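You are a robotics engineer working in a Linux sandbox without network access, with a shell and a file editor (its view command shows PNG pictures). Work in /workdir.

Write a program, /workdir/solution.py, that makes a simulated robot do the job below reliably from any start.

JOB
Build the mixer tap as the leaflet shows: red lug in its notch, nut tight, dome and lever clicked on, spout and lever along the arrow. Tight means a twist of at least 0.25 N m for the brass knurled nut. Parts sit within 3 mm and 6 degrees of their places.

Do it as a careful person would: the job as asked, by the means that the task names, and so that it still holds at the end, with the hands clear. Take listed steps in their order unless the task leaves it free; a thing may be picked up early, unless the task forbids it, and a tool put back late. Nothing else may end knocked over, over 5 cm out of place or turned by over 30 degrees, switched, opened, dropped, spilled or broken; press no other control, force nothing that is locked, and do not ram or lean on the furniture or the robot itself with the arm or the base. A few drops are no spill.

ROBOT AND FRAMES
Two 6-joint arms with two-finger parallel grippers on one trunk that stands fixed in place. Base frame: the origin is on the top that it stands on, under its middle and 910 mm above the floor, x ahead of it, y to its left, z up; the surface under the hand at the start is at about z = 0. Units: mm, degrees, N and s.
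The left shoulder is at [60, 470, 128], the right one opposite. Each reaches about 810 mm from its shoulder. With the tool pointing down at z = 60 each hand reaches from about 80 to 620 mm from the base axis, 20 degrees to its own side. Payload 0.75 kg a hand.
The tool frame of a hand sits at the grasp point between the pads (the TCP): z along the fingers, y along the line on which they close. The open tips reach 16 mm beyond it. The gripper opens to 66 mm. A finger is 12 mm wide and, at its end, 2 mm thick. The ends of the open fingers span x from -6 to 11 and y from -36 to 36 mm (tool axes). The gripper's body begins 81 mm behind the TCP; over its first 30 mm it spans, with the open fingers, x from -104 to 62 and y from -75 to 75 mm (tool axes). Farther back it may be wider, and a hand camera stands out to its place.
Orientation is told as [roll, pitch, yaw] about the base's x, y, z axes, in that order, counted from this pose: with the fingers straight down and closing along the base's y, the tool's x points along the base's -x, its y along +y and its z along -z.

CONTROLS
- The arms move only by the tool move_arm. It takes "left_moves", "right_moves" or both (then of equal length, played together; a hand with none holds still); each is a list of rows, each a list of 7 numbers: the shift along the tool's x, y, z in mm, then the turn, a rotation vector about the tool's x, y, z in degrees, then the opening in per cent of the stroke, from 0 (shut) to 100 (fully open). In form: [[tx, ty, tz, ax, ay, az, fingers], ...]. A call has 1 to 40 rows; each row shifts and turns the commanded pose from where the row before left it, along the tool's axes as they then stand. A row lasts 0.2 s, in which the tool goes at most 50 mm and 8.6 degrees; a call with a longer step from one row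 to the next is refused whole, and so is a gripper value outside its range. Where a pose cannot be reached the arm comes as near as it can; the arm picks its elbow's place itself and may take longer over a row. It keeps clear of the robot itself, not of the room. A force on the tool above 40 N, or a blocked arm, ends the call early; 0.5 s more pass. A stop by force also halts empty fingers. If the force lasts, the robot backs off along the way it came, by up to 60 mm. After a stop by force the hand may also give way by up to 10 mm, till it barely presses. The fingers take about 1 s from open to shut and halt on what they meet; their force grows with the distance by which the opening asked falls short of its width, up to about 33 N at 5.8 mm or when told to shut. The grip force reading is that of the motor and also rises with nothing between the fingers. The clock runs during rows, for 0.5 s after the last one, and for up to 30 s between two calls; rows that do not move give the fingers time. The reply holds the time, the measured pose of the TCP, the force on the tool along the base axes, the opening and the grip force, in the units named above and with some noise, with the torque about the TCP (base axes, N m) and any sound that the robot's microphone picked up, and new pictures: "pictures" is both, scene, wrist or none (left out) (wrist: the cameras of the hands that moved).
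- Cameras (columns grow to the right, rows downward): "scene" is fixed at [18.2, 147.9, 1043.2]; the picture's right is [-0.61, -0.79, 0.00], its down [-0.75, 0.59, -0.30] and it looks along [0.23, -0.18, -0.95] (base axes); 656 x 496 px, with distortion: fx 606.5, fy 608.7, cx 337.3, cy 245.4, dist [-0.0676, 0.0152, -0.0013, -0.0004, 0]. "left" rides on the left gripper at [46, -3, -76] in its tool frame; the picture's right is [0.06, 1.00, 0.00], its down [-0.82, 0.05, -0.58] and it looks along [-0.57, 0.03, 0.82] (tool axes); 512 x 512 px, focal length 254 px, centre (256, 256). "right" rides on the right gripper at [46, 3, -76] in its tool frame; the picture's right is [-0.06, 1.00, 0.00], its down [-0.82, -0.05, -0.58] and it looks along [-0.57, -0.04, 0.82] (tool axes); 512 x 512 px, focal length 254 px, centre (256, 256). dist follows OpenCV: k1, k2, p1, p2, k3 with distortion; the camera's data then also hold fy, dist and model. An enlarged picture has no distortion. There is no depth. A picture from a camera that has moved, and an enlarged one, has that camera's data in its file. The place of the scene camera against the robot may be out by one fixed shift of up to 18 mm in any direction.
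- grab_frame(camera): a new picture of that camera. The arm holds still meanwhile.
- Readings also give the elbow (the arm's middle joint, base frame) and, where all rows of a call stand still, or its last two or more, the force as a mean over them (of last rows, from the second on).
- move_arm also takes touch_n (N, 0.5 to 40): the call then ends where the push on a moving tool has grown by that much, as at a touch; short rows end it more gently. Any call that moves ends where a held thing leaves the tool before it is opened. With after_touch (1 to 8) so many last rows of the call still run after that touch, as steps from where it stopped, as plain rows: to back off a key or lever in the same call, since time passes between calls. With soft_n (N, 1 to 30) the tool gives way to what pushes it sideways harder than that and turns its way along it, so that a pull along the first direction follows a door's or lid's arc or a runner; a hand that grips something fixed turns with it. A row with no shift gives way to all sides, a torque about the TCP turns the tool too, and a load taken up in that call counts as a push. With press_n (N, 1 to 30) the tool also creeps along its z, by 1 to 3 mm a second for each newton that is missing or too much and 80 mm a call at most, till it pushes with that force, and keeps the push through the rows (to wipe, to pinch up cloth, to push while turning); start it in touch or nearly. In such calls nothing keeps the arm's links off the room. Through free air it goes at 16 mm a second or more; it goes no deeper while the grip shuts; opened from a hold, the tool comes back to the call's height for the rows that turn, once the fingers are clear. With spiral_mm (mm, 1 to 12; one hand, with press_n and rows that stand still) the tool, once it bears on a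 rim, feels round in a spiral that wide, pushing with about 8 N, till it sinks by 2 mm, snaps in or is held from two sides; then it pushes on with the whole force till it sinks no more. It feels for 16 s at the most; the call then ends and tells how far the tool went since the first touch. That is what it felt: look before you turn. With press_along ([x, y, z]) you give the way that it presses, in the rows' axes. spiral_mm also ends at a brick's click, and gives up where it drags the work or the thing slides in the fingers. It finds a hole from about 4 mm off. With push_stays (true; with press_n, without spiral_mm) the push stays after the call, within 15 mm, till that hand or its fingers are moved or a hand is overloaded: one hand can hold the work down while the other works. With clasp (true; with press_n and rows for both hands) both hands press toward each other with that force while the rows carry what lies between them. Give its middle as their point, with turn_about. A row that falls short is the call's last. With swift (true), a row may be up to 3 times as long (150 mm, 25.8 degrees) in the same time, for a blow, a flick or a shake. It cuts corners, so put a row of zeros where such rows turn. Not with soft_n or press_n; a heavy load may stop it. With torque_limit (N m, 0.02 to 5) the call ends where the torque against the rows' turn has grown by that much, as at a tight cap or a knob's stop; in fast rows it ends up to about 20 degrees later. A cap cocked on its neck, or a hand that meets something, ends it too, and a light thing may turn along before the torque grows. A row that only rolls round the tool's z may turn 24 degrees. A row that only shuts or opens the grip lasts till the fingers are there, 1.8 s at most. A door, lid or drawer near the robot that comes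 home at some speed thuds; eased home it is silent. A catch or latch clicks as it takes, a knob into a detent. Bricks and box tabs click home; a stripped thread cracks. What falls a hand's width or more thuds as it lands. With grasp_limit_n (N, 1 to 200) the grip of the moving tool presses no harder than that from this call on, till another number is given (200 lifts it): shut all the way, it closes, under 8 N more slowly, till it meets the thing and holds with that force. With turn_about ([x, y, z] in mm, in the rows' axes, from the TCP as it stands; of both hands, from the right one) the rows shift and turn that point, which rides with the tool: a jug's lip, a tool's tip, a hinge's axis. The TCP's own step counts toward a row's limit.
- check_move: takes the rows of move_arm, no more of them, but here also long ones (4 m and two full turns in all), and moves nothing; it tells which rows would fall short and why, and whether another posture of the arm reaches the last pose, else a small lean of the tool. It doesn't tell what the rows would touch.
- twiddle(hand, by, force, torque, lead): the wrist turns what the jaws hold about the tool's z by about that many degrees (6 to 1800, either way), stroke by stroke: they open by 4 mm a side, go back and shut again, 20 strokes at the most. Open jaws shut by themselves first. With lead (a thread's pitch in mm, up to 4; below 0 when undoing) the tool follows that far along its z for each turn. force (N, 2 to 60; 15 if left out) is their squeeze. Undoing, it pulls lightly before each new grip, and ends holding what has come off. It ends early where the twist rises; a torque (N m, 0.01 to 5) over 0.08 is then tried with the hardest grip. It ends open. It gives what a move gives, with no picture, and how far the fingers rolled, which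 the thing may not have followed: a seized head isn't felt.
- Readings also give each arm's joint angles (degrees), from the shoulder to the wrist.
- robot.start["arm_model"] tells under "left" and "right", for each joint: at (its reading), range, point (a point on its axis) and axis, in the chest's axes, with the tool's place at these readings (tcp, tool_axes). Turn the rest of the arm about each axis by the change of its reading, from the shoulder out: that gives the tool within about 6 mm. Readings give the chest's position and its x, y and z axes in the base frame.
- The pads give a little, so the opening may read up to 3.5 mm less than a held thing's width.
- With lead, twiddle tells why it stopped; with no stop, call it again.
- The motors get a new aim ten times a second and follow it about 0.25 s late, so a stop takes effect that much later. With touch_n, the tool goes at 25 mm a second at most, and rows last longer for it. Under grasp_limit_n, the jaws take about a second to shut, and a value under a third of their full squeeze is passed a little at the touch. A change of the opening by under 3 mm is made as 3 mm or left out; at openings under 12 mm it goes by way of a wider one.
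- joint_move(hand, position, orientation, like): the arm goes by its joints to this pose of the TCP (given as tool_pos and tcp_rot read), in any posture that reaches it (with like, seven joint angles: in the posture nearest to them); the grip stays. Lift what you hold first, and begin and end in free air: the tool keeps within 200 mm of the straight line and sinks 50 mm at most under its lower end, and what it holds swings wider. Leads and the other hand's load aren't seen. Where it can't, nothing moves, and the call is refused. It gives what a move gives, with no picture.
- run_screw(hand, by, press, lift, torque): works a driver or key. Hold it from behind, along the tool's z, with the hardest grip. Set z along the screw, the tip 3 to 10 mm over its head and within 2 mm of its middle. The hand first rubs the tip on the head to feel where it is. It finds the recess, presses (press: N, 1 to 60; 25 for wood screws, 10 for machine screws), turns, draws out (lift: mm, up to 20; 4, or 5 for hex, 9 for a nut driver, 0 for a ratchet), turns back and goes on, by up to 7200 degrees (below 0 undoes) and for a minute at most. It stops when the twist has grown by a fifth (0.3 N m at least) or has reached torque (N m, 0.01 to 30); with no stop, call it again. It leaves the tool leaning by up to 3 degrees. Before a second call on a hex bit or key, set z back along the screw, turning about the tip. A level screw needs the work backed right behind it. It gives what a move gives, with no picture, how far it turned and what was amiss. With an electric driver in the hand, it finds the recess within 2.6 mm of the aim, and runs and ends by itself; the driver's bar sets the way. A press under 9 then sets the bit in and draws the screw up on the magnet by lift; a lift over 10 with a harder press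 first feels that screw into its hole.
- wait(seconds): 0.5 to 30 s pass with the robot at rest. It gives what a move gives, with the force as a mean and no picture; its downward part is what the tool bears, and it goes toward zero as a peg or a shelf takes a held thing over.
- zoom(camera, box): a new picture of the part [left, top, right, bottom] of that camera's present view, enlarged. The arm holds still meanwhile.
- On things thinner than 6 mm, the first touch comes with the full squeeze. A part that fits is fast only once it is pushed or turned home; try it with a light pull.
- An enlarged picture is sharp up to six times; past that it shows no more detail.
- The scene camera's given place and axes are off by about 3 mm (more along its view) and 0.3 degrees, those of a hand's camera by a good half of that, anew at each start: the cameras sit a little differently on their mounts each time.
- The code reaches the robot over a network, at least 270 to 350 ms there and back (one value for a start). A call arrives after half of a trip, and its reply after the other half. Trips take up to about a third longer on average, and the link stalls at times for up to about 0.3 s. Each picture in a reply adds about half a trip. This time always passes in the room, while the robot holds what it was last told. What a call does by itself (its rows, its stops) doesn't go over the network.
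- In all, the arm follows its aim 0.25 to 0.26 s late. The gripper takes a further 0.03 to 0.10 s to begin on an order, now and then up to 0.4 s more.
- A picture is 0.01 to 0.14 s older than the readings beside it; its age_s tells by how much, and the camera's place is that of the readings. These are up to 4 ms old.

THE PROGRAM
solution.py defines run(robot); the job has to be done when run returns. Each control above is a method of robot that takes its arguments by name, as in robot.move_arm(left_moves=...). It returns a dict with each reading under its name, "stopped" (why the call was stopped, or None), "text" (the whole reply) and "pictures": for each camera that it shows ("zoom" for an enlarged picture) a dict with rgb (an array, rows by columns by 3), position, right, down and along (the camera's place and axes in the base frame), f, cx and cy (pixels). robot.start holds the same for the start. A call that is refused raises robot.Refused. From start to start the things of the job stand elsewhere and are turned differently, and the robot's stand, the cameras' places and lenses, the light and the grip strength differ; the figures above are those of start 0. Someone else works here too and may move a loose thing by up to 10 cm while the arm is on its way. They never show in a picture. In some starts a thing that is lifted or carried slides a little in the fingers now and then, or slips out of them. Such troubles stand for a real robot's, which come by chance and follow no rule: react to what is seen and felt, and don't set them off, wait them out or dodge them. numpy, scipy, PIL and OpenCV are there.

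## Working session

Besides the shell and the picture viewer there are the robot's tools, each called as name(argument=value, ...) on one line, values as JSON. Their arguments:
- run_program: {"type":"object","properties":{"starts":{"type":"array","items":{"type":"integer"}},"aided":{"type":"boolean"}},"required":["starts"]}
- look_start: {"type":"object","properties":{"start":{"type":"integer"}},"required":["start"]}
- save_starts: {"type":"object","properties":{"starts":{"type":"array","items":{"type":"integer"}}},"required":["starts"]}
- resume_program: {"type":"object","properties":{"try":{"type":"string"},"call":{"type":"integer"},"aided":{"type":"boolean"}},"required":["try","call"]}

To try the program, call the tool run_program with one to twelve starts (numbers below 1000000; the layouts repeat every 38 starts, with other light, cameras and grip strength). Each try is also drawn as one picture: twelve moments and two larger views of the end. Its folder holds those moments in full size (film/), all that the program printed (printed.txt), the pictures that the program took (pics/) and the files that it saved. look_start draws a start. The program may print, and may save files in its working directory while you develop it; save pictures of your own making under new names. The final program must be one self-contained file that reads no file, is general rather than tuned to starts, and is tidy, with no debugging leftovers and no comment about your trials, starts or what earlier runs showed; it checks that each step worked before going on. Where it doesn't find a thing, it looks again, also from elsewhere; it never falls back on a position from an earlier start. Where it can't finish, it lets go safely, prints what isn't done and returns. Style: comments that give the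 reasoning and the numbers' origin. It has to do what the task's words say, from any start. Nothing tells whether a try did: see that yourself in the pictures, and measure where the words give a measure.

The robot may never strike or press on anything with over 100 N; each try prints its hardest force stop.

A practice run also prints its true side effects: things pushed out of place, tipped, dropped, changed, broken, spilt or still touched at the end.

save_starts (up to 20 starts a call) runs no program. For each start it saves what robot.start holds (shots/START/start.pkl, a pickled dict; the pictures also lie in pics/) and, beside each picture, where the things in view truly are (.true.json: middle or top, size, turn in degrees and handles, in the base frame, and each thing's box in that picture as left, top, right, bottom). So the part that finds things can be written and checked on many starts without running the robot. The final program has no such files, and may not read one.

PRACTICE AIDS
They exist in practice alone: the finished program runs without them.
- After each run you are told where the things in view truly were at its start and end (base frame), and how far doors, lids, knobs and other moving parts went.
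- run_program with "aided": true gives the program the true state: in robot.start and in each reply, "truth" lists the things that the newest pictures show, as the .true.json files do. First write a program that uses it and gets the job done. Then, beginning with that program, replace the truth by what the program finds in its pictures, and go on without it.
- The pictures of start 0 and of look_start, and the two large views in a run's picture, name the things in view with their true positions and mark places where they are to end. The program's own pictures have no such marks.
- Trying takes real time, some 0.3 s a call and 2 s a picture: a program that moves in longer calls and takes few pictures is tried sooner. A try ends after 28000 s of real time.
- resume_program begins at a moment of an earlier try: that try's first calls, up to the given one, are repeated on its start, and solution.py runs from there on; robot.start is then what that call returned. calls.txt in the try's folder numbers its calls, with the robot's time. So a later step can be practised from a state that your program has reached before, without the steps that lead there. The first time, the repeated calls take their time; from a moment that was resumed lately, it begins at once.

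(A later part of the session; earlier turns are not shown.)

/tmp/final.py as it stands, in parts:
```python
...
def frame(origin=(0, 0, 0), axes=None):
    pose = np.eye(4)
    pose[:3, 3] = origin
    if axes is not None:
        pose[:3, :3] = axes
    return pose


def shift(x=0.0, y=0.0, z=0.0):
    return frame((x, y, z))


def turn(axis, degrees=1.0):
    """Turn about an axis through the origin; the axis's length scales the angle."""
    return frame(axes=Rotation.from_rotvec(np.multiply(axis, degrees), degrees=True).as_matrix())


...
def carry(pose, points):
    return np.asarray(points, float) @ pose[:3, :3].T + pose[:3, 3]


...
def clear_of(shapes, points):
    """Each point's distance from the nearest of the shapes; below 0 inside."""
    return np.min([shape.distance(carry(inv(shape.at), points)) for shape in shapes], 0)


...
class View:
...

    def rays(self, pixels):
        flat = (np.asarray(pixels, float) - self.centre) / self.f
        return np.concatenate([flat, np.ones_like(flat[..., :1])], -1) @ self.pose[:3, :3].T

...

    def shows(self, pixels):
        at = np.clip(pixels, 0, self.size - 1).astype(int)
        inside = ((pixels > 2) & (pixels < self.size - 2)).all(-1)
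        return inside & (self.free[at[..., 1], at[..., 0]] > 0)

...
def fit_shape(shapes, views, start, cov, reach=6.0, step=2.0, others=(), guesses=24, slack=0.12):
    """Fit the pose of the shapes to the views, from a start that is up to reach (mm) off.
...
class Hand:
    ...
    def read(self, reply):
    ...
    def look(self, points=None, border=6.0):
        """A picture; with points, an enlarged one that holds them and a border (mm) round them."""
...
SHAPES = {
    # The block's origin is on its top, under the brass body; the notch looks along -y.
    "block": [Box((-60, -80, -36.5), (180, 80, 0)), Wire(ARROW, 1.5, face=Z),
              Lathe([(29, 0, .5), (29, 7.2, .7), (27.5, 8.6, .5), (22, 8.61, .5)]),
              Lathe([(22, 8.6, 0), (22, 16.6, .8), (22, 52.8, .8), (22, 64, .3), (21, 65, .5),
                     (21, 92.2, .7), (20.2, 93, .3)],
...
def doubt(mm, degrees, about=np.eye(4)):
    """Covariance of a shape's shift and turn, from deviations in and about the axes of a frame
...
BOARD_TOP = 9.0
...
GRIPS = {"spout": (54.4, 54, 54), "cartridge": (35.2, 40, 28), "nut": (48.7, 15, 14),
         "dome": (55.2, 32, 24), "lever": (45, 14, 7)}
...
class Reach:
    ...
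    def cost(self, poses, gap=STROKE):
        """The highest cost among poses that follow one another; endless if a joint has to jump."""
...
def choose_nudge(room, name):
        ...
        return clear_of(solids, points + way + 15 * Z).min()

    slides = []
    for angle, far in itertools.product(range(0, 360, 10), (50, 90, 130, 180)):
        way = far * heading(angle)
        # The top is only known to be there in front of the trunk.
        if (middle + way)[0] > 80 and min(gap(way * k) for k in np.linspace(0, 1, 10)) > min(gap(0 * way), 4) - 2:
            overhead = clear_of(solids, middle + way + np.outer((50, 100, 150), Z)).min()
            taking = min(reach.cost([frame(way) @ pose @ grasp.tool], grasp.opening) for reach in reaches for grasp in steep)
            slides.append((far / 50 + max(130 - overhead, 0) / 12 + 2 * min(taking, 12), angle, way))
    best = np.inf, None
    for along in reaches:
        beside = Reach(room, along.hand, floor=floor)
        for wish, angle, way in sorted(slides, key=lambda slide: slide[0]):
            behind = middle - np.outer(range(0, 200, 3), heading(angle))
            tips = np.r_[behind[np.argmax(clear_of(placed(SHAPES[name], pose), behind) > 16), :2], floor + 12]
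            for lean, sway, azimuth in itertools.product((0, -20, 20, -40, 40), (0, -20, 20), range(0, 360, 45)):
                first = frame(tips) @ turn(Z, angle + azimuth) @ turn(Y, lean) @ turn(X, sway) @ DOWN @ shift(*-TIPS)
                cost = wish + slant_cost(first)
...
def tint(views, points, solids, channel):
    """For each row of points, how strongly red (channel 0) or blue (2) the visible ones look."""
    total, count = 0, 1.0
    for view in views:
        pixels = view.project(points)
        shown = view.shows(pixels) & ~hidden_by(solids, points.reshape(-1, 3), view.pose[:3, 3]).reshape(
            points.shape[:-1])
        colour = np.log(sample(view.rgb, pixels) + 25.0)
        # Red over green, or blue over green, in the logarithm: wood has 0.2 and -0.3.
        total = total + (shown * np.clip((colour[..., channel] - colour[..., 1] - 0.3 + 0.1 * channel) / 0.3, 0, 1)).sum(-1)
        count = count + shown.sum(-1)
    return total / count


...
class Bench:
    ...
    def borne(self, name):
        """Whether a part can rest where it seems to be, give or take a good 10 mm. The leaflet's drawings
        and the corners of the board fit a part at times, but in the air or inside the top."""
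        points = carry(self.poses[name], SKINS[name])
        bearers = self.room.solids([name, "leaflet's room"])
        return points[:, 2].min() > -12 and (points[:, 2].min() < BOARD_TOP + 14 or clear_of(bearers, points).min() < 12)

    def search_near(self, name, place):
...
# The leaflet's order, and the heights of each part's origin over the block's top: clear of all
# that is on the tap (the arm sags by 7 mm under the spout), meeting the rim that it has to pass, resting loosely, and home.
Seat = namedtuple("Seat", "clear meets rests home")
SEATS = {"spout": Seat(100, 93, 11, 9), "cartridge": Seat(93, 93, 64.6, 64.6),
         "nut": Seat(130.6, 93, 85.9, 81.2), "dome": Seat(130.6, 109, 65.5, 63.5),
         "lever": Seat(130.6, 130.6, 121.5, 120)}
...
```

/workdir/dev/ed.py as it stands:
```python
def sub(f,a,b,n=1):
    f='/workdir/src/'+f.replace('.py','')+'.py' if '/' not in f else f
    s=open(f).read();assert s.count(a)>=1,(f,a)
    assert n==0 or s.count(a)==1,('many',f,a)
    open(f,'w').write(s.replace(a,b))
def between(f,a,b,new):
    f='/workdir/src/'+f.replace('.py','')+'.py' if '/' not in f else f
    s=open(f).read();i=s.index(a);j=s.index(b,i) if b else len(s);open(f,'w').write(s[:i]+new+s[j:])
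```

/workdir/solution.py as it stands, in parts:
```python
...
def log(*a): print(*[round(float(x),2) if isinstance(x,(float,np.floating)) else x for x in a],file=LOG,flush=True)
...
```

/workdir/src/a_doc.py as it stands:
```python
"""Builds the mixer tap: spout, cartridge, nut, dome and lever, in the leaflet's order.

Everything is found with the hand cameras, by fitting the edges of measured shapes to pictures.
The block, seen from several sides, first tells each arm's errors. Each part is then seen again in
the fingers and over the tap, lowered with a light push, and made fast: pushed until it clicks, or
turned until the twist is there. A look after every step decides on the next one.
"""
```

```bash
cd /workdir; sed -n 1600,1930p /tmp/final.py
```

```text
    # -- looking --------------------------------------------------------------------------------
    def refit(self, hand, name, pose, mm, degrees):
        """A part's pose from one picture, with the hand staying where it is."""
        points = carry(pose, skin_of(SHAPES[name][:1]) if name == "spout" else SKINS[name])
        if name == "spout":
            points = np.vstack([points, carry(pose @ TUBE, [(0, 0, 45)])])
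        view = hand.look(points, 4 + mm)
        others = placed(self.tap(name), self.poses["block"])
        starts = [(1, 0), (3, 0)] + [(2, angle) for angle in (-30, -15, 15, 30) if name == "lever"]
        fits = [fit_shape(SHAPES[name], [view], pose @ turn(Z, angle), doubt(mm * k, degrees * k, frame(GRIPS[name][1] * Z)),
                          reach=4 * k, others=others, guesses=60 * k) for k, angle in starts]
        fit = max(fits, key=lambda fit: fit.score + 0.08 * (fit is fits[0]))  # the expected pose is favoured
        # Of the spout a hand on its tube sees little, but the opening already tells that it is there.
        if fit.score < (0.21 if hand.load == "spout" else FOUND):
            raise Missing(name)
        return fit.pose

    def refit_hold(self, hand):
        self.check_grip(hand)
        pose = self.refit(hand, hand.load, hand.pose @ hand.hold, 2, 3)
        hand.hold = inv(hand.pose) @ pose

    def refit_block(self, views, others, but=None, glimpse=False):
        """The arm's errors change a little with its posture, so the block is fitted anew in the
        posture in which it is worked on. A mere glimpse of it cannot tell that it is gone."""
        block = self.poses["block"]
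        for wider in (1, 6):
            cov = doubt(1, 0.5, inv(block) @ views[0].pose) + doubt(
                (1.5 * wider, 1.5 * wider, 0.5), (0.2, 0.2, 0.6 * wider))
            fit = fit_shape(self.tap(but), views, block, cov, reach=4.5 * wider, others=others,
                            guesses=40 * wider, slack=0.12 * len(views) ** 1.5)
            if fit.score > FOUND or glimpse:
                break
        if fit.score > 0.2:
            self.set_block(fit.pose)
        elif not glimpse:
            raise Missing("block")

    def check(self, name):
        """Measures how a part sits on the tap, and forgets its place if it is not there."""
        believed = self.seated[name]
        long = name in ("spout", "lever")  # these are seen with their surroundings, in case they have swung
        points = [radius * heading(a) + z * Z for a in range(0, 360, 45)
                  for radius, z in ((45, 0), (85 if long else 45, believed[2, 3] + 65))]
        views = self.close_views(carry(self.poses["block"], points), 215, ["block", *self.seated], 30)
        self.refit_block(views, placed(SHAPES[name], self.poses[name]), name)
        others = placed(self.tap(name), self.poses["block"])

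        def best(starts):
            return max((fit_shape(SHAPES[name], views, start, doubt((1.5, 1.5, 4), (2.5, 2.5, 4)), reach=6,
                                  others=others, guesses=60, slack=0.3) for start in starts), key=lambda fit: fit.merit)

        heights = np.arange(SEATS[name].home, max(believed[2, 3], SEATS[name].home) + (45 if name == "spout" else 12), 8)
        fit = best([self.poses[name]] + [self.on_axis(z, yaw(believed)) for z in heights])
        if long and fit.weakest < 0.35:
            fit = best(fit.pose @ turn(Z, angle) for angle in range(0, 360, 6))
            fit = best([fit.pose] + [self.on_axis(z, yaw(inv(self.poses["block"]) @ fit.pose)) for z in heights])
        if name == "cartridge":
            start, red = lug_turned(views, fit.pose, others)
            if red > 0.15:
                fit = fit_shape(SHAPES[name], views, start, doubt(1, (1, 1, 3)), reach=3, others=others, slack=0.3)
        # The spout's ring has the dome's outline, so the dome must show better than the nut under it.
        under = name == "dome" and fit_shape(SHAPES["nut"], views, self.poses["nut"], doubt(1.5, 1.5), reach=3,
                                             others=placed(SHAPES["block"], self.poses["block"]), slack=0.3).score
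        if fit.score < max(0.25, under):
            del self.poses[name], self.seated[name]
        else:
            self.note(name, fit.pose)
        if name == "spout" and name in self.seated:
            self.check_heading()

    def check_heading(self):
        """Measures the spout's heading to a degree, by its whole length. It has to be right before
        the click: after that the block turns sooner than the spout."""
        views = self.close_views(carry(self.poses["spout"], SKINS["spout"]), 270, ["spout"])
        self.refit_block(views, placed(SHAPES["spout"], self.poses["spout"]), "spout")
        others = placed(SHAPES["block"], self.poses["block"])
        fit = max((fit_shape(SHAPES["spout"], views, self.poses["spout"] @ turn(Z, angle), doubt(1, 1.5), reach=5,
                             others=others, slack=0.3) for angle in range(-9, 10, 3)), key=lambda fit: fit.score)
        if fit.score > FOUND:
            self.note("spout", fit.pose)

    def note(self, name, pose):
        """Takes down a part's pose, and whether that is on the tap."""
        self.poses[name] = pose
        seat = inv(self.poses["block"]) @ pose
        self.seated.pop(name, None)
        if np.hypot(*seat[:2, 3]) < 25 and tilt(seat) < 40:
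            self.seated[name] = seat

    def engaged(self, name, seat):
        """Whether a part at this pose in the block's axes needs no more than pushing or turning."""
        low = SEATS[name].meets - 4 if name == "spout" else SEATS[name].rests + 3.5
        in_line = name not in ("cartridge", "lever") or abs(yaw(seat)) < 12
        # A nut that hangs on the cartridge's collar is cocked by 6 degrees or more.
        level = tilt(seat) < (3 + self.tries / 2 if name == "nut" else 14)
        return seat[2, 3] < low and np.hypot(*seat[:2, 3]) < 5 and level and in_line

    def is_home(self, name):
        """Heights in pictures are good to 1 or 2 mm only, so the click and the twist decide. The
        cartridge stands 7 mm higher while its lug is on the rim."""
        seat = self.seated.get(name)
        if seat is None or name in HEADED and abs(yaw(seat)) > (5.5 if name == "cartridge" else 6):
            return False
        above = seat[2, 3] - SEATS[name].home
        return above < 3.5 if name == "cartridge" else above < 6 and name in self.fast

    # -- taking and leaving ---------------------------------------------------------------------
    def check_grip(self, hand):
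        # The pads give, so the opening reads up to 3.5 mm less than the width.
        if not max(hand.grasp.width - 6, 1) < hand.gap < hand.grasp.width + 5:
            raise Missing(hand.load)

    def take(self, hand, name, grasp):
        """Closes the fingers on the part, after a last look from just short of it."""
        hand.opening = grasp.opening
        tool = self.poses[name] @ grasp.tool
        self.attempt = hand, tool
        self.go(hand, tool @ shift(z=-45))
        self.note(name, self.refit(hand, name, self.poses[name], 2, 1.5))
        hand.settle(self.poses[name] @ grasp.tool @ shift(z=-35), 1.5)
        if hand.line(self.poses[name] @ grasp.tool, 8, touch_n=22):
            raise Trouble(f"the fingers meet something short of the {name}")
        self.shut(hand, name, grasp)

    def shut(self, hand, name, grasp):
        hand.settle(self.poses[name] @ grasp.tool, 1.2)
        hand.grip(0 if grasp.width < grasp.opening else grasp.opening)
        hand.load, hand.grasp, hand.hold = name, grasp, inv(hand.pose) @ self.poses[name]
        self.check_grip(hand)

    def release(self, hand, sink=0.0):
        """Lets go of the part and draws the fingers back. They first sink by so many mm where the
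        part would otherwise stay lying on one of them."""
        self.note(hand.load, shift(z=-sink) @ hand.pose @ hand.hold)
        hand.load = None
        hand.grip(STROKE if sink else hand.grasp.opening)
        if sink:
            hand.line(shift(z=-sink) @ hand.pose, 5)
        self.back_off(hand, 80 if sink else 45)

    def back_off(self, hand, mm=45):
        for away in (hand.pose @ shift(z=-mm), hand.pose @ shift(z=-45), shift(z=40) @ hand.pose):
            if straight(hand.links, hand.joints, away, 8, 3) is not None:
                hand.line(away, 8)
                break

    def set_down(self, hand, pose):
        """Stands the held part at a pose on the top, the board or the block. It may have slid
        down in the fingers, so the way down ends at a touch."""
        self.go(hand, shift(z=28) @ pose @ inv(hand.hold))
        if not hand.line(shift(z=7) @ pose @ inv(hand.hold), 4, touch_n=10):
            hand.settle(shift(z=7) @ pose @ inv(hand.hold), 2.0)
        for _ in range(6):
            height = hand.pose[2, 3]
            hand.press(-Z, 2, 6)
            if height - hand.pose[2, 3] < 1.5:
                break
        self.release(hand)

    def nudge(self, name):
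        """Slides a part that cannot be taken where it lies. It weighs 3 N at the most, so a push
        well over the joints' friction means that it is stuck."""
        if not self.inspect(name, [self.poses[name]]):
            return
        hand, first, last = choose_nudge(self.room, name)
        hand.opening = 0.0
        hand.barred.append(first)  # should this not help, another push is chosen next
        self.go(hand, first @ shift(z=-45))
        hand.settle(first @ shift(z=-35), 2.0)
        if not hand.line(first, 8, touch_n=10):
            hand.settle(first, 2.0)
            hand.line(last, 4, touch_n=10)
            went = (hand.pose - first)[:3, 3] * [1, 1, 0]
            self.note(name, frame(went - 10 * unit(went)) @ self.poses[name])
            hand.line(frame(-8 * unit(went)) @ hand.pose, 4)
        self.back_off(hand, 90)  # to where the gripper's body was: there the fingers can open
        hand.grip(STROKE)

    # -- bringing a part to the tap -------------------------------------------------------------
    def swivel_room(self):
        """The headings of the spout, in steps of 15 degrees, from which it swivels to the arrow
        without striking anything. They may pass 180 degrees, where the long way round is free."""
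        solids = self.room.solids(["block", "spout"])
        free = [0]
        for step in (15, -15):
            for angle in range(step, 22 * step, step):
                if min(clear_of(solids, carry(self.on_axis(z, angle), SKINS["spout"])).min()
                       for z in (9, 100)) < 28:
                    break
                free.append(angle)
        return free

    def ways_home(self, name):
        """A part may go on at another heading than its last one, and be taken afresh there."""
        seat = SEATS[name]
        angles = {"spout": self.swivel_room, "lever": lambda: [0]}.get(name, lambda: range(-180, 180, 15))()
        return [Way(3 + abs(angle) / 90 if angle and name in HEADED else 0,
                    [self.on_axis(z, angle) for z in (seat.clear + 12, max(seat.home, 28))]) for angle in angles]

    def ways_aside(self, name):
        """Where no grasp serves both here and on the tap, the part is first set down in a better
        pose: upright, or lying where a slanted hand can take it. An overturned one is laid on its
        side. The lever's blade bars the way from there, so it is leant on its rim, and let fall
        upright: its centre of gravity is 15 mm high and 22 mm from that rim, which allows 55 degrees."""
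        pose, block = self.poses[name], self.poses["block"]
        stances = [(0, UPRIGHT)] if name != "spout" else []  # it does not stand without its rest
        if tilt(pose) > 125:
            stances = [(8, SIDE @ turn(Z, angle)) for angle in (45, 135)]
        elif tilt(pose) > 55 and name == "lever":
            stances = [(0, turn(X, angle)) for angle in (35, -35)]
        elif tilt(pose) > 55 or name == "spout":
            stances += [(8, frame_zx((0, 0, 0), pose[:3, 2] * [1, 1, 0], pose[:3, 0]))]
        if name == "lever":
            stances += [(25, frame(axes=pose[:3, :3]))]  # as a last resort, out of a corner as it lies
        # The top is known to be there only between the part and the block, and a little beside.
        # The board may lie on it; the last millimetres are felt.
        middle = middle_of(name, pose) * [1, 1, 0] + BOARD_TOP * Z
        places = [(0, frame(middle))] + [
            (1 + far / 150, frame(middle + far * heading(bearing(block[:3, 3] - middle) + angle)))
            for far in (90, 180) for angle in range(-80, 81, 40)]
        places += [(0, block @ shift(x, y)) for x in (75, 135) for y in (54, -54) if name in ("cartridge", "nut", "dome")]
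        solids = self.room.solids([name, "block"]) + placed(SHAPES["block"][1:], block)
        reaches = [Reach(self.room, hand, [name]) for hand in self.hands]
        ways = []
        for (cost, stance), (far, place), angle in itertools.product(stances, places, range(-180, 180, 15)):
            end = place @ turn(Z, angle) @ resting(name, stance, 0)
            points, change = carry(end, SKINS[name]), untwist(inv(pose) @ end)
            on_block = place[2, 3] > 30
            if (np.linalg.norm(change[:3]) < 80 and np.linalg.norm(change[3:]) < 40 or on_block and cost
                    or clear_of(solids, points).min() < 8
                    or not on_block and clear_of(placed(SHAPES["block"][:1], block), points + 30 * Z).min() < 20):
                continue
            if cost and name not in ("spout", "lever"):  # it has to be taken again, slanting from its top
                cost += min(reach.cost([end @ across(GRIPS[name][1], bearing(end[2, :2]) + side, lean)])
                            for reach in reaches for side, lean in ((0, 45), (180, -45)))
            if cost < np.inf:
                ways.append(Way(cost + far, [shift(z=28) @ end, end]))
        return sorted(ways, key=lambda way: way.cost)

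    def mount(self, name):
        """Takes the part and puts it onto the tap, or at least into a better pose."""
        cost, choice = choose_grasp(self.room, name, self.ways_home(name), False)
        aside = False
        if cost > 12:  # hand and arm would be cramped
            other_cost, other = choose_grasp(self.room, name, self.ways_aside(name), True)
            if other is not None and (choice is None or other_cost < cost + 3 and name not in self.set_aside):
                choice, aside = other, True
        if choice is None:
            return self.nudge(name)
        hand, grasp, way = choice
        self.take(hand, name, grasp)
        was_on = self.seated.pop(name, None)
        hand.rise(30 if was_on is None else max(SEATS[name].clear + 10 - was_on[2, 3], 15))
        self.refit_hold(hand)
        if aside:
            self.set_aside.add(name)
            return self.set_down(hand, way.poses[-1])
        angle = yaw(inv(self.poses["block"]) @ way.poses[-1])
        by_tube = name == "spout" and grasp.width < 30
        snaps = hand.snaps
        for _ in range(3):
            self.hover(hand, angle, by_tube)
            if self.hang(hand, angle) if by_tube else self.sink(hand, angle):
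                break
            hand.rise(max(SEATS[name].clear + 12 - self.held(hand)[2, 3], 10))
        else:
            hand.barred.append(hand.pose)  # another grasp or heading is chosen next
            raise Trouble(f"the {name} does not go down")
        if by_tube:
            # The spout stays cocked where it is let go, or slides down; the fingers allow for both.
            return self.release(hand, sink=max(self.held(hand)[2, 3] - 30, 0.5))
        if name == "nut":  # its flange may bear on the cartridge's collar, 2 mm short of the thread
            self.press(hand, 6, 5, spiral_mm=2)
        if name in ("dome", "lever") and grasp.cost < 1.5:  # the spout's heading is measured first
            self.click(hand, snaps)
        self.press(hand, 1, 8)
        self.release(hand)

    def hover(self, hand, angle, by_tube):
        """Brings the held part over the tap, sees both in the same posture, and lines them up. With
        a grip on the spout's tube a finger hides most of the tap, which is then first seen from a
        way back."""
        seat = SEATS[hand.load]

        def aim(z):
            return self.on_axis(z, angle) @ inv(hand.hold)

        def see_block(glimpse):
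            view = hand.look(carry(self.poses["block"], TAP_TOP), 5)
            self.refit_block([view], placed(SHAPES[hand.load], hand.pose @ hand.hold), glimpse=glimpse)

        if by_tube:
            above, reach = aim(seat.clear + 20), Reach(self.room, hand)
            spots = [shift(*above[:2, :3] @ (x, 0, z)) @ above
                     for x, z in ((-110, -70), (-76, -68), (-110, -20), (-40, -100), (-50, -45))]
            for spot in [spot for spot in spots if reach.cost([spot], hand.gap) < 12][:1]:
                self.go(hand, spot)
                see_block(False)
        self.go(hand, aim(seat.clear + 12))
        for _ in range(3):
            self.refit_hold(hand)
            see_block(by_tube)
            off = np.hypot(*self.held(hand)[:2, 3])
            hand.settle(aim(seat.clear + 7), 1.2, hand.hold[:3, 3])
            if off < 6:
                break
        hand.settle(aim(seat.meets + 3), 0.8, hand.hold[:3, 3])

    def hang(self, hand, angle):
        """Slips the spout's ring over the body, and gives whether it is well on. A grip on the tube
        bears little, so it pushes only to feel for the opening; looks tell if the ring goes along."""
        def height():
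            self.refit_hold(hand)
            return self.held(hand)[2, 3]

        hand.line(self.on_axis(90, angle) @ inv(hand.hold), 4)
        self.press(hand, 3, 5)
        if height() > 85:
            self.press(hand, 3, 5, spiral_mm=6)
            if height() > 85:
                return False
        for z in (74, 62):
            if self.held(hand)[2, 3] > z + 4:
                hand.line(self.on_axis(z, angle) @ inv(hand.hold), 5)
                if height() > z + 8:
                    break
        return self.held(hand)[2, 3] < 80

    def sink(self, hand, angle):
        """Lowers the held part with a light push, and gives whether it rests. Where it is held
```

```bash
cd /workdir; sed -n 1930,2215p /tmp/final.py
```

```text
        """Lowers the held part with a light push, and gives whether it rests. Where it is held
        up, it feels round for the opening, or turns to and fro for the notch or the stem's square."""
        name, seat = hand.load, SEATS[hand.load]
        rests = seat.rests + 7 * (name == "cartridge" and abs(angle) > 1)  # the lug lies on the rim

        def above():
            return self.held(hand)[2, 3] - rests

        if self.held(hand)[2, 3] > seat.meets:
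            hand.line(self.on_axis(seat.meets - 3, angle) @ inv(hand.hold), 4)
        stalls = 0
        while stalls < 3:
            before = above()
            # A push of 5 N lowers the hand by about 3 mm a row.
            self.press(hand, 5 + 2 * stalls, int(np.clip(before / 3 + 4, 5, 20)))
            stalled = before - above() < 1
            if above() < (4.5 if stalled else 2.5):  # the readings' heights are good to 3 mm
                return True
            stalls += stalled
            if stalled and (name == "cartridge" and above() < 11 or name == "lever" and stalls == 2):
                for turned in (4 * stalls, -8 * stalls, 4 * stalls):
                    self.press(hand, 3, 3 * abs(turned) // 4 + 2, turned=turned)
                    if name == "cartridge" and abs(hand.torque[2]) > 0.3:
                        # The notch holds the lug, with some 4 degrees of play to either side.
                        self.press(hand, 3, 6, turned=-6 * np.sign(turned))
                        return True
            elif stalled:
                self.press(hand, 6, 5, spiral_mm=2 + stalls)
        return above() < 4.5

    # -- making it fast -------------------------------------------------------------------------
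    def click(self, hand, snaps):
        """Pushes the part harder and harder until one more snap has been heard. The pads slide
        down chrome from about 20 N on; then the fingertips on its top get their turn."""
        name, start, hardest = hand.load, self.held(hand), 0.0
        tips = hand.grasp.width == hand.grasp.opening
        down = hand.links.tool(hand.q)[:3, :3].T @ -self.poses["block"][:3, 2]
        for newtons in range(10, 66, 4):
            if hand.snaps > snaps or self.held(hand)[2, 3] < start[2, 3] - 7:  # a click takes 2 mm
                break
            if newtons <= 30:
                self.press(hand, newtons, 6)
            # Beyond what press_n gives, the command is led deeper, up to the robot's stop at 40 N.
            elif hand.move([np.r_[1.5 * down, 0, 0, 0]] + [np.zeros(6)] * 3):
                hardest = 40
                break
            hardest = max(hardest, hand.force[2])
        # What bears all that the robot can push has clicked before, or stands too high in the next look.
        if hand.snaps > snaps or tips and hardest > 34:
            self.fast.add(name)
        self.by_tips = name not in self.fast and not tips
        if self.held(hand)[2, 3] < SEATS[name].home - 3:
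            hand.hold = inv(hand.pose) @ self.on_axis(SEATS[name].home, yaw(start))

    def push_top(self, name):
        """Clicks a part on with the fingertips."""
        self.by_tips = False
        hand, grasp, _ = choose_stroke(self.room, name, tip_grasps(name), self.poses[name], 0)
        snaps = hand.snaps
        self.take(hand, name, grasp)
        del self.seated[name]
        self.press(hand, 6, 8)
        hand.hold = inv(hand.pose) @ self.poses[name]
        self.click(hand, snaps)
        self.press(hand, 1, 8)
        self.release(hand)

    def arc(self, hand, tool, degrees, lead=0.0, step=7.0):
        """Joint angles that carry this pose of the tool round the tap's axis."""
        block, path = self.poses["block"], [hand.joints]
        for angle in np.linspace(0, degrees, int(abs(degrees) / step) + 2)[1:]:
            about = block @ shift(z=lead * angle / 360) @ turn(Z, angle) @ inv(block)
            path.append(hand.links.solve(about @ tool, path[-1]))
            if hand.links.margin(path[-1]) < 0:
                raise Trouble("a turn is out of reach")
        return path[1:]

    def push_home(self, name):
        """Takes a part that sits on the tap, swivels it if it is the spout, and clicks it on."""
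        angle, degrees = yaw(self.seated[name]), 0.0
        if name == "spout":
            free = self.swivel_room()
            degrees = -min((angle, angle - 360 * np.sign(angle)), key=lambda a: abs(a) + 10 * max(
                a - max(free), min(free) - a, 0))
        options = [grasp for grasp in grasps(name) if grasp.cost < 3]
        hand, grasp, arc = choose_stroke(self.room, name, options, self.on_axis(SEATS[name].home, angle), degrees)
        snaps = hand.snaps
        self.take(hand, name, grasp)
        angle = yaw(self.seated.pop(name))
        # Above its seals the spout turns freely; on them it would drag the block along.
        z = max(self.held(hand)[2, 3], 25 if abs(arc) > 2 else 0)
        hand.settle(self.on_axis(z, angle) @ inv(hand.hold), 2.0, hand.hold[:3, 3])
        if name == "spout":
            hand.follow(self.arc(hand, self.on_axis(z, angle) @ inv(hand.hold), arc, step=3), spin=4, drag=0)
            hand.settle(self.on_axis(z, angle + arc) @ inv(hand.hold), 1.0, hand.hold[:3, 3])
        if not self.sink(hand, angle + arc):
            raise Trouble(f"the {name} does not go down")
        if arc == degrees:
            self.click(hand, snaps)
        self.press(hand, 1, 8)
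        self.release(hand)

    def screw(self):
        """Runs the nut down in strokes, clockwise, and tightens it. Before each new grip the nut is
        seen afresh, so that the fingers close round it and do not drag the block."""
        self.note("nut", self.poses["block"] @ shift(*self.seated["nut"][:3, 3]))
        options = [grasp for grasp in grasps("nut") if grasp.cost < 3]
        hand, grasp, arc = choose_stroke(self.room, "nut", options, self.poses["nut"], -300)
        self.take(hand, "nut", grasp)
        turned = 0.0
        while True:
            self.seated.pop("nut")
            start = self.held(hand)
            tool = self.on_axis(start[2, 3]) @ grasp.tool
            went = self.stroke(hand, tool, arc)
            turned -= went
            # From its first thread to its seat the nut takes three turns.
            if "nut" in self.fast or turned > 5 * 360:
                break
            z = self.held(hand)[2, 3]
            hand.load = None
            hand.grip(STROKE)
            hand.follow(self.arc(hand, self.on_axis(z, went) @ grasp.tool, -went))
            seen = inv(self.poses["block"]) @ self.refit(hand, "nut", self.on_axis(z), 2, 1)
            self.set_block(self.poses["block"] @ shift(*seen[:2, 3]))
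            self.note("nut", self.on_axis(seen[2, 3]))
            self.shut(hand, "nut", grasp)
        self.release(hand)

    def stroke(self, hand, tool, arc):
        """One stroke of the nut, slow enough that the stop on torque comes within 0.5 N m. Gives
        how far it went."""
        def resistance():
            return hand.torque @ self.poses["block"][:3, 2]

        went, first = 0.0, yaw(self.held(hand))
        while went > arc + 2:
            block = self.poses["block"]
            here = block @ shift(z=PITCH * went / 360) @ turn(Z, went) @ inv(block) @ tool
            part = max(arc - went, -75)
            stopped = hand.follow(self.arc(hand, here, part, PITCH, 2.4), drag=0, torque_limit=0.2)
            self.check_grip(hand)
            went += wrap(yaw(self.held(hand)) - first - went)
            if stopped or resistance() > 0.25:
                # The wrist gives a degree for 0.14 N m. If it is the seat, the hand stays behind.
                before = yaw(self.held(hand))
                for _ in range(14):
                    if resistance() > TIGHT:
                        self.fast.add("nut")
                        return went
                    if wrap(before - yaw(self.held(hand))) > 5:
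                        break
                    hand.follow(self.arc(hand, hand.pose, -1.0))
                went += wrap(yaw(self.held(hand)) - first - went)
            if part > -75 and not stopped:
                break
        return went

    # -- the whole ------------------------------------------------------------------------------
    def advance(self, name):
        """One step toward having this part home, and a look at what came of it."""
        self.attempt = None
        if name not in self.poses:
            return self.find(name)
        if name not in self.seated or not self.engaged(name, self.seated[name]):
            self.mount(name)
        elif self.by_tips and (name != "spout" or abs(yaw(self.seated[name])) < 3):
            self.push_top(name)
        elif name == "nut":
            self.screw()
        elif name == "cartridge":
            self.mount(name)
        else:
            self.push_home(name)
        self.look_at(name)

    def find(self, name):
        """Finds a part that has been moved or has fallen: near its last place, on the tap, all over."""
        if self.last_seen is None or not self.search_near(name, self.last_seen):
            self.troubles += 1
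            self.note(name, self.on_axis(SEATS[name].rests))
            self.look_at(name)
            if name not in self.poses:
                self.search_all(name)
        self.note(name, self.poses[name])

    def look_at(self, name):
        """Looks where the part is believed to be, and forgets that place if it is not there."""
        if name in self.poses:
            self.last_seen = middle_of(name, self.poses[name])
        if name in self.seated:
            seat = self.seated[name]
            self.check(name)
            if name in self.fast:
                self.confirm_fast(name, seat)
        elif name in self.poses:
            self.fast.discard(name)
            self.inspect(name, [self.poses[name]])

    def confirm_fast(self, name, seat):
        """Chrome can deceive, so it takes three looks from different sides to overrule a click or a twist."""
        for _ in range(2):
            if not self.is_home(name):
                self.troubles += 1
                self.note(name, self.poses["block"] @ seat)
                self.check(name)
        if not self.is_home(name):
            self.fast.discard(name)
            if name in self.seated and self.seated[name][2, 3] < SEATS[name].home + 6:
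                raise Lost(f"the {name} has clicked on askew")

    def let_go(self):
        """Frees the hands after a trouble. A part that is still held stays on the tap if it is
        well on, and otherwise goes back to where it was taken."""
        for hand in self.hands:
            name = hand.load
            if name:
                pose, seat = hand.pose @ hand.hold, self.held(hand)
                over_tap = np.hypot(*seat[:2, 3]) < 8
                moved = pose[:3, 3] - self.poses[name][:3, 3]
                if hand.gap < max(hand.grasp.width - 12, 1):  # it has slipped out, and lies somewhere below
                    hand.load, self.last_seen = None, middle_of(name, pose)
                    if over_tap:
                        self.note(name, pose)
                    elif np.linalg.norm(moved) > 45:
                        del self.poses[name]
                elif over_tap and seat[2, 3] < SEATS[name].meets - 6 or np.linalg.norm(moved) < 8:
                    hand.press(-Z, 1, 8)
                    self.release(hand)
                    continue
                else:
                    hand.rise(20)
                    self.set_down(hand, self.poses[name])
                    continue
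            if not self.parked(hand):
                hand.grip(max(hand.opening, hand.gap + 10) if hand.opening < STROKE - 10 else STROKE)
                self.back_off(hand)

    def build(self, name):
        trouble, self.troubles, self.by_tips, self.last_seen = None, 0, False, None
        for hand in self.hands:
            hand.barred.clear()
        for self.tries in range(30):
            try:
                if trouble:
                    self.let_go()
                    self.recover(name, trouble)
                    trouble = None
                if self.is_home(name):
                    return
                self.advance(name)
            except (Trouble, self.robot.Refused) as error:
                trouble = error
        raise Lost(f"the {name} is not home")

    def recover(self, name, trouble):
        """Bars the grasp that has failed, and looks again at whatever may have changed."""
        self.troubles += 1
        if self.attempt:
            self.attempt[0].barred.append(self.attempt[1])
        if isinstance(trouble, Missing) and trouble.args[0] == "block":
            self.find_block(min(self.hands, key=self.parked))
            self.refit_block(self.close_views(carry(self.poses["block"], TAP_TOP), 260, ["block", *self.seated]), [])
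        self.look_at(name)

    def run(self):
        self.map_room(self.calibrate())
        for name in SEATS:
            self.build(name)


def run(robot):
    job = Job(robot)
    try:
        job.run()
        print("The tap is built.")
    except (Trouble, Lost, robot.Refused) as error:
        print(f"Stopped: {error}. Not done: {', '.join(name for name in SEATS if not job.is_home(name))}.")
    for step in (job.let_go, *(lambda hand=hand: job.park(hand) for hand in job.hands)):
        try:
            step()
        except (Trouble, robot.Refused) as error:
            print(f"The hands may not be clear: {error}.")
```

```bash
cd /workdir; cp -r src /tmp/src_backup_$(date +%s); cat > /tmp/edit1.py <<'EOF'
exec(open('/workdir/dev/ed.py').read())
between_ok = True
s = open('/workdir/src/c_fit.py').read()
a = s.index("    def rays(self, pixels):")
b = s.index("    def shows(self, pixels):")
open('/workdir/src/c_fit.py', 'w').write(s[:a] + s[b:])
sub('h_grasp', """            taking = min(reach.cost([frame(way) @ pose @ grasp.tool], grasp.opening) for reach in reaches for grasp in steep)
""", """            taking = min(reach.cost([frame(way) @ pose @ grasp.tool], grasp.opening)
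                         for reach in reaches for grasp in steep)
""")
sub('i_search', """        total = total + (shown * np.clip((colour[..., channel] - colour[..., 1] - 0.3 + 0.1 * channel) / 0.3, 0, 1)).sum(-1)
""", """        excess = colour[..., channel] - colour[..., 1] - 0.3 + 0.1 * channel
        total = total + (shown * np.clip(excess / 0.3, 0, 1)).sum(-1)
""")
sub('j_bench', """        return points[:, 2].min() > -12 and (points[:, 2].min() < BOARD_TOP + 14 or clear_of(bearers, points).min() < 12)
""", """        lowest = points[:, 2].min()
        return lowest > -12 and (lowest < BOARD_TOP + 14 or clear_of(bearers, points).min() < 12)
""")
sub('k_job', """# that is on the tap (the arm sags by 7 mm under the spout), meeting the rim that it has to pass, resting loosely, and home.
""", """# that is on the tap (the arm sags by 7 mm under the spout), meeting the rim that it has to pass,
# resting loosely, and home.
""")
sub('k_job', """        fits = [fit_shape(SHAPES[name], [view], pose @ turn(Z, angle), doubt(mm * k, degrees * k, frame(GRIPS[name][1] * Z)),
""", """        gripped = frame(GRIPS[name][1] * Z)
        fits = [fit_shape(SHAPES[name], [view], pose @ turn(Z, angle), doubt(mm * k, degrees * k, gripped),
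""")
sub('k_job', """        heights = np.arange(SEATS[name].home, max(believed[2, 3], SEATS[name].home) + (45 if name == "spout" else 12), 8)
""", """        home = SEATS[name].home
        heights = np.arange(home, max(believed[2, 3], home) + (45 if name == "spout" else 12), 8)
""")
sub('k_job', """        places += [(0, block @ shift(x, y)) for x in (75, 135) for y in (54, -54) if name in ("cartridge", "nut", "dome")]
""", """        if name in ("cartridge", "nut", "dome"):
            places += [(0, block @ shift(x, y)) for x in (75, 135) for y in (54, -54)]
""")
EOF
python3 /tmp/edit1.py; grep -n "on_level\|\.rays(" src/*.py dev/hooks.py; grep -n "tint(" src/*.py; tail -30 src/k_job.py; python3 dev/final.py; cat dev/final.py | head -60
```

```text
src/i_search.py:115:def tint(views, points, solids, channel):
src/i_search.py:136:    red = tint(views, np.array([carry(turned, marks) for turned in turns]), solids, 0)
    def recover(self, name, trouble):
        """Bars the grasp that has failed, and looks again at whatever may have changed."""
        self.troubles += 1
        if self.attempt:
            self.attempt[0].barred.append(self.attempt[1])
        if isinstance(trouble, Missing) and trouble.args[0] == "block":
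            self.find_block(min(self.hands, key=self.parked))
            self.refit_block(self.close_views(carry(self.poses["block"], TAP_TOP), 260, ["block", *self.seated]), [])
        self.look_at(name)

    def run(self):
        self.map_room(self.calibrate())
        for name in SEATS:
            log('=====', name, self.hands[0].reply['time_s'], self.hands[1].reply['time_s'])  #DBG
            self.build(name)


def run(robot):
    job = Job(robot)
    try:
        job.run()
        print("The tap is built.")
    except (Trouble, Lost, robot.Refused) as error:
        log(traceback.format_exc())  #DBG
        print(f"Stopped: {error}. Not done: {', '.join(name for name in SEATS if not job.is_home(name))}.")
    for step in (job.let_go, *(lambda hand=hand: job.park(hand) for hand in job.hands)):
        try:
            step()
        except (Trouble, robot.Refused) as error:
            print(f"The hands may not be clear: {error}.")
2212 lines; long: []
unused: ['_']
  local unused in hides {'eye'}
undefined: set()
import glob,re,ast,sys,collections
text=''
for f in sorted(glob.glob('/workdir/src/[a-y]_*.py')):
    t=''.join(l for l in open(f) if not l.rstrip().endswith('#DBG')).strip('\n')+'\n'
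    text+=t+('' if f.endswith('a_doc.py') else '\n\n')
text=text.rstrip('\n')+'\n'
out=sys.argv[1] if len(sys.argv)>1 else '/tmp/final.py'
open(out,'w').write(text)
tree=ast.parse(text)
L=text.split('\n')
print(len(L),'lines; long:',[(i+1,len(l)) for i,l in enumerate(L) if len(l)>120])
uses=collections.Counter([n.id for n in ast.walk(tree) if isinstance(n,ast.Name) and isinstance(n.ctx,ast.Load)]+[n.attr for n in ast.walk(tree) if isinstance(n,ast.Attribute) and isinstance(n.ctx,ast.Load)])
defs={n.name for n in ast.walk(tree) if isinstance(n,(ast.FunctionDef,ast.ClassDef))}|{n.id for n in ast.walk(tree) if isinstance(n,ast.Name) and isinstance(n.ctx,ast.Store)}|{n.attr for n in ast.walk(tree) if isinstance(n,ast.Attribute) and isinstance(n.ctx,ast.Store)}
print('unused:',sorted(d for d in defs if not uses[d] and not d.startswith('__')))
for fn in ast.walk(tree):
    if isinstance(fn,ast.FunctionDef):
        loads={n.id for n in ast.walk(fn) if isinstance(n,ast.Name) and isinstance(n.ctx,ast.Load)}
        st={n.id for n in ast.walk(fn) if isinstance(n,ast.Name) and isinstance(n.ctx,ast.Store)}|{a.arg for a in fn.args.args}
        u=st-loads-{'_','self'}
        if u: print('  local unused in',fn.name,u)
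import builtins
names={n.id for n in ast.walk(tree) if isinstance(n,ast.Name) and isinstance(n.ctx,ast.Load)}
known=defs|set(dir(builtins))|{a.arg for n in ast.walk(tree) if isinstance(n,ast.arguments) for a in n.args+n.kwonlyargs+[x for x in (n.vararg,n.kwarg) if x]}|{(a.asname or a.name) for n in ast.walk(tree) if isinstance(n,(ast.Import,ast.ImportFrom)) for a in n.names}|{n.name for n in ast.walk(tree) if isinstance(n,ast.ExceptHandler)}
print('undefined:',names-known)
```

```bash
cd /workdir; cat > /tmp/edit2.py <<'EOF'
exec(open('/workdir/dev/ed.py').read())
sub('i_search', '''def tint(views, points, solids, channel):
    """For each row of points, how strongly red (channel 0) or blue (2) the visible ones look."""
''', '''def redness(views, points, solids):
    """For each row of points, how strongly red the visible ones look: 0 to 1."""
''')
sub('i_search', """        # Red over green, or blue over green, in the logarithm: wood has 0.2 and -0.3.
        excess = colour[..., channel] - colour[..., 1] - 0.3 + 0.1 * channel
        total = total + (shown * np.clip(excess / 0.3, 0, 1)).sum(-1)
""", """        # Red over green, in the logarithm, counts from 0.3 on: wood has 0.2.
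        total = total + (shown * np.clip((colour[..., 0] - colour[..., 1] - 0.3) / 0.3, 0, 1)).sum(-1)
""")
sub('i_search', "red = tint(views, np.array([carry(turned, marks) for turned in turns]), solids, 0)", "red = redness(views, np.array([carry(turned, marks) for turned in turns]), solids)")
sub('k_job', """    except (Trouble, Lost, robot.Refused) as error:
        log(traceback""", """    except Exception as error:  # whatever the cause, the hands still have to let go and get clear
        log(traceback""")
EOF
python3 /tmp/edit2.py; python3 dev/final.py /workdir/solution.py; grep -n -i "dbg\|log(\|traceback\|open(\|truth\|pickle\|print(" solution.py; grep -n -i "trial\|start [0-9]\|run[s ]\|earlier\|tries\b" solution.py; python3 -c "import solution" && echo imports ok; cp solution.py /workdir/dev/final_v1.py; md5sum solution.py
```

```text
2211 lines; long: []
unused: ['_']
  local unused in hides {'eye'}
undefined: set()
335:            smooth = cv2.GaussianBlur(np.log(self.rgb.astype(np.float32) + 25), (0, 0), blur)
431:            merit = (np.log(np.minimum(total, 1) + 0.3) @ weight
1174:        self.logs = [cv2.GaussianBlur(np.log(view.rgb.astype(np.float32) + 25), (0, 0), 0.7)
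1261:        colour = np.log(sample(view.rgb, pixels) + 25.0)
2203:        print("The tap is built.")
2205:        print(f"Stopped: {error}. Not done: {', '.join(name for name in SEATS if not job.is_home(name))}.")
2210:            print(f"The hands may not be clear: {error}.")
143:        run = np.roll(self.loop[:, :2], -1, 0) - self.loop[:, :2]
341:        """0 to 1: how clearly an edge runs across these normals. The steps in the wood's grain
420:        trials = random.multivariate_normal(np.zeros(6), np.linalg.inv(loose),
422:        trials[0] = 0
425:            miss = offset - (trials @ moves.T)[..., None]
430:            push = (trust * (like * miss).sum(-1)) @ moves + (pull - trials) @ firm
432:                     - 0.5 * (((trials - pull) @ firm) * (trials - pull)).sum(1))
433:            trials = trials + np.linalg.solve(normal, push[..., None])[..., 0]
435:        pose = pose @ twist(trials[best])
640:        it. Height counts a third. The joints move in steps of up to 1 mm, so it may take tries.
726:TUBE = shift(26, 0, 28.3) @ turn(Y, 90 - 24.9)  # the spout's tube runs along this z
727:BLADE = shift(22, 0, 22.2) @ turn(Y, -12.1) @ shift(z=-2.6)  # the lever's blade runs along this x
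1436:    def sight_block(self, hand, earlier):
1445:        seat_camera(hand, [view for view in earlier + views if view.hand is hand])
1579:        self.tries = 0  # steps spent on the present part
1692:        level = tilt(seat) < (3 + self.tries / 2 if name == "nut" else 14)
2031:        """Runs the nut down in strokes, clockwise, and tightens it. Before each new grip the nut is
2170:        for self.tries in range(30):
imports ok
eb123ab01bcf55abacffd716e8d7096f  solution.py
```

run_program(starts=[1000,1001,1002,1003,1004,1005], aided=false)

```text
start 1000: the program ran to its end; ended at 826 s after 309 calls; force stops 0; side effects: none; picture: runs/038_start1000/film.png
truly, at the start (base frame, mm): tap body block middle [201.0, 4.0, 84.0], turned -92.0 degrees; tap cartridge middle [58.0, 135.0, 16.0], turned -100.0 degrees; swivel spout middle [285.0, -242.0, 30.0], turned -13.0 degrees; brass knurled nut middle [279.0, 269.0, 23.0], turned 134.0 degrees; chrome dome cover middle [280.0, 171.0, 36.0], turned 179.0 degrees; tap lever middle [352.0, 294.0, 28.0], turned 87.0 degrees; tap parts board middle [241.0, 2.0, 40.0], turned -92.0 degrees; tap leaflet middle [555.0, 12.0, 133.0], turned -83.0 degrees
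truly, at the end (base frame, mm): tap body block middle [202.0, 4.0, 84.0], turned -92.0 degrees; tap cartridge middle [203.0, 63.0, 164.0], turned -92.0 degrees; swivel spout middle [200.0, -22.0, 133.0], turned -93.0 degrees; brass knurled nut middle [204.0, 64.0, 161.0], turned 52.0 degrees; chrome dome cover middle [204.0, 64.0, 157.0], turned -170.0 degrees; tap lever middle [203.0, 25.0, 205.0], turned -92.0 degrees
The tap is built.

start 1001: the program ran to its end; ended at 933 s after 363 calls; force stops 0; side effects: none; picture: runs/038_start1001/film.png
truly, at the start (base frame, mm): tap body block middle [297.0, 7.0, 84.0], turned -18.0 degrees; tap cartridge middle [281.0, 172.0, 42.0], turned 44.0 degrees; swivel spout middle [289.0, -200.0, 67.0], turned -2.0 degrees; brass knurled nut middle [297.0, 290.0, 23.0], turned -3.0 degrees; chrome dome cover middle [163.0, 291.0, 36.0], turned 82.0 degrees; tap lever middle [437.0, 307.0, 28.0], turned -64.0 degrees; tap parts board middle [291.0, 0.0, 40.0], turned -92.0 degrees; tap leaflet middle [589.0, -48.0, 133.0], turned -93.0 degrees
truly, at the end (base frame, mm): tap body block middle [300.0, -1.0, 84.0], turned -16.0 degrees; tap cartridge middle [242.0, 15.0, 164.0], turned -14.0 degrees; swivel spout middle [325.0, -7.0, 133.0], turned -16.0 degrees; brass knurled nut middle [243.0, 16.0, 161.0], turned -65.0 degrees; chrome dome cover middle [243.0, 16.0, 157.0], turned 77.0 degrees; tap lever middle [279.0, 6.0, 205.0], turned -16.0 degrees
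The tap is built.

start 1002: the program ran to its end; ended at 988 s after 394 calls; force stops 0; side effects: none; picture: runs/038_start1002/film.png
truly, at the start (base frame, mm): tap body block middle [290.0, 28.0, 84.0], turned -180.0 degrees; tap cartridge middle [174.0, 222.0, 42.0], turned -89.0 degrees; swivel spout middle [325.0, -190.0, 30.0], turned 119.0 degrees; brass knurled nut middle [335.0, 261.0, 23.0], turned -65.0 degrees; chrome dome cover middle [153.0, 359.0, 32.0], turned -68.0 degrees; tap lever middle [451.0, 281.0, 28.0], turned -16.0 degrees; tap parts board middle [293.0, 12.0, 40.0], turned -91.0 degrees; tap leaflet middle [590.0, -26.0, 133.0], turned -94.0 degrees
truly, at the end (base frame, mm): tap body block middle [293.0, 34.0, 84.0], turned -177.0 degrees; swivel spout middle [267.0, 33.0, 133.0], turned -178.0 degrees; brass knurled nut middle [353.0, 37.0, 161.0], turned -64.0 degrees; chrome dome cover middle [353.0, 37.0, 157.0], turned 59.0 degrees; tap lever middle [315.0, 35.0, 205.0], turned -178.0 degrees
The tap is built.

start 1003: the program ran to its end; ended at 1096 s after 420 calls; force stops 1, the hardest at 40 N; side effects: none; picture: runs/038_start1003/film.png
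truly, at the start (base frame, mm): tap body block middle [248.0, -47.0, 84.0], turned -94.0 degrees; tap cartridge middle [163.0, 149.0, 42.0], turned -100.0 degrees; swivel spout middle [248.0, -325.0, 27.0], turned -103.0 degrees; brass knurled nut middle [288.0, 210.0, 23.0], turned 16.0 degrees; chrome dome cover middle [139.0, 230.0, 33.0], turned 15.0 degrees; tap lever middle [323.0, 306.0, 13.0], turned -11.0 degrees; tap parts board middle [288.0, -49.0, 40.0], turned -94.0 degrees; tap leaflet middle [606.0, 4.0, 133.0], turned -87.0 degrees
truly, at the end (base frame, mm): tap body block middle [250.0, -46.0, 84.0], turned -93.0 degrees; swivel spout middle [247.0, -72.0, 133.0], turned -94.0 degrees; chrome dome cover middle [253.0, 14.0, 157.0], turned 53.0 degrees; tap lever middle [252.0, -24.0, 205.0], turned -92.0 degrees
The tap is built.

start 1004: the program ran to its end; ended at 1023 s after 380 calls; force stops 0; side effects: none; picture: runs/038_start1004/film.png
truly, at the start (base frame, mm): tap body block middle [198.0, 45.0, 84.0], turned 173.0 degrees; tap cartridge middle [258.0, -106.0, 42.0], turned -14.0 degrees; swivel spout middle [273.0, -266.0, 25.0], turned 96.0 degrees; brass knurled nut middle [170.0, 261.0, 23.0], turned 16.0 degrees; chrome dome cover middle [242.0, 205.0, 36.0], turned -88.0 degrees; tap lever middle [336.0, 307.0, 28.0], turned -120.0 degrees; tap parts board middle [245.0, 10.0, 40.0], turned -88.0 degrees; tap leaflet middle [564.0, 26.0, 133.0], turned -95.0 degrees
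truly, at the end (base frame, mm): tap body block middle [202.0, 43.0, 84.0], turned 172.0 degrees; swivel spout middle [177.0, 48.0, 133.0], turned 171.0 degrees; brass knurled nut middle [262.0, 35.0, 161.0], turned -25.0 degrees; chrome dome cover middle [262.0, 35.0, 157.0], turned -93.0 degrees; tap lever middle [224.0, 39.0, 205.0], turned 173.0 degrees
The tap is built.

start 1005: the program ran to its end; ended at 1000 s after 381 calls; force stops 0; side effects: none; picture: runs/038_start1005/film.png
truly, at the start (base frame, mm): tap body block middle [244.0, -17.0, 84.0], turned -90.0 degrees; tap cartridge middle [148.0, 270.0, 42.0], turned -156.0 degrees; swivel spout middle [177.0, -191.0, 29.0], turned 178.0 degrees; brass knurled nut middle [255.0, 282.0, 23.0], turned -89.0 degrees; chrome dome cover middle [315.0, 163.0, 36.0], turned -60.0 degrees; tap lever middle [376.0, 284.0, 28.0], turned 19.0 degrees; tap parts board middle [284.0, -17.0, 40.0], turned -90.0 degrees; tap leaflet middle [563.0, -12.0, 133.0], turned -90.0 degrees
truly, at the end (base frame, mm): tap body block middle [246.0, -18.0, 84.0], turned -91.0 degrees; tap cartridge middle [245.0, 42.0, 164.0], turned -89.0 degrees; swivel spout middle [247.0, -44.0, 133.0], turned -90.0 degrees; chrome dome cover middle [247.0, 42.0, 157.0], turned -82.0 degrees; tap lever middle [246.0, 4.0, 205.0], turned -91.0 degrees
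The tap is built.
```

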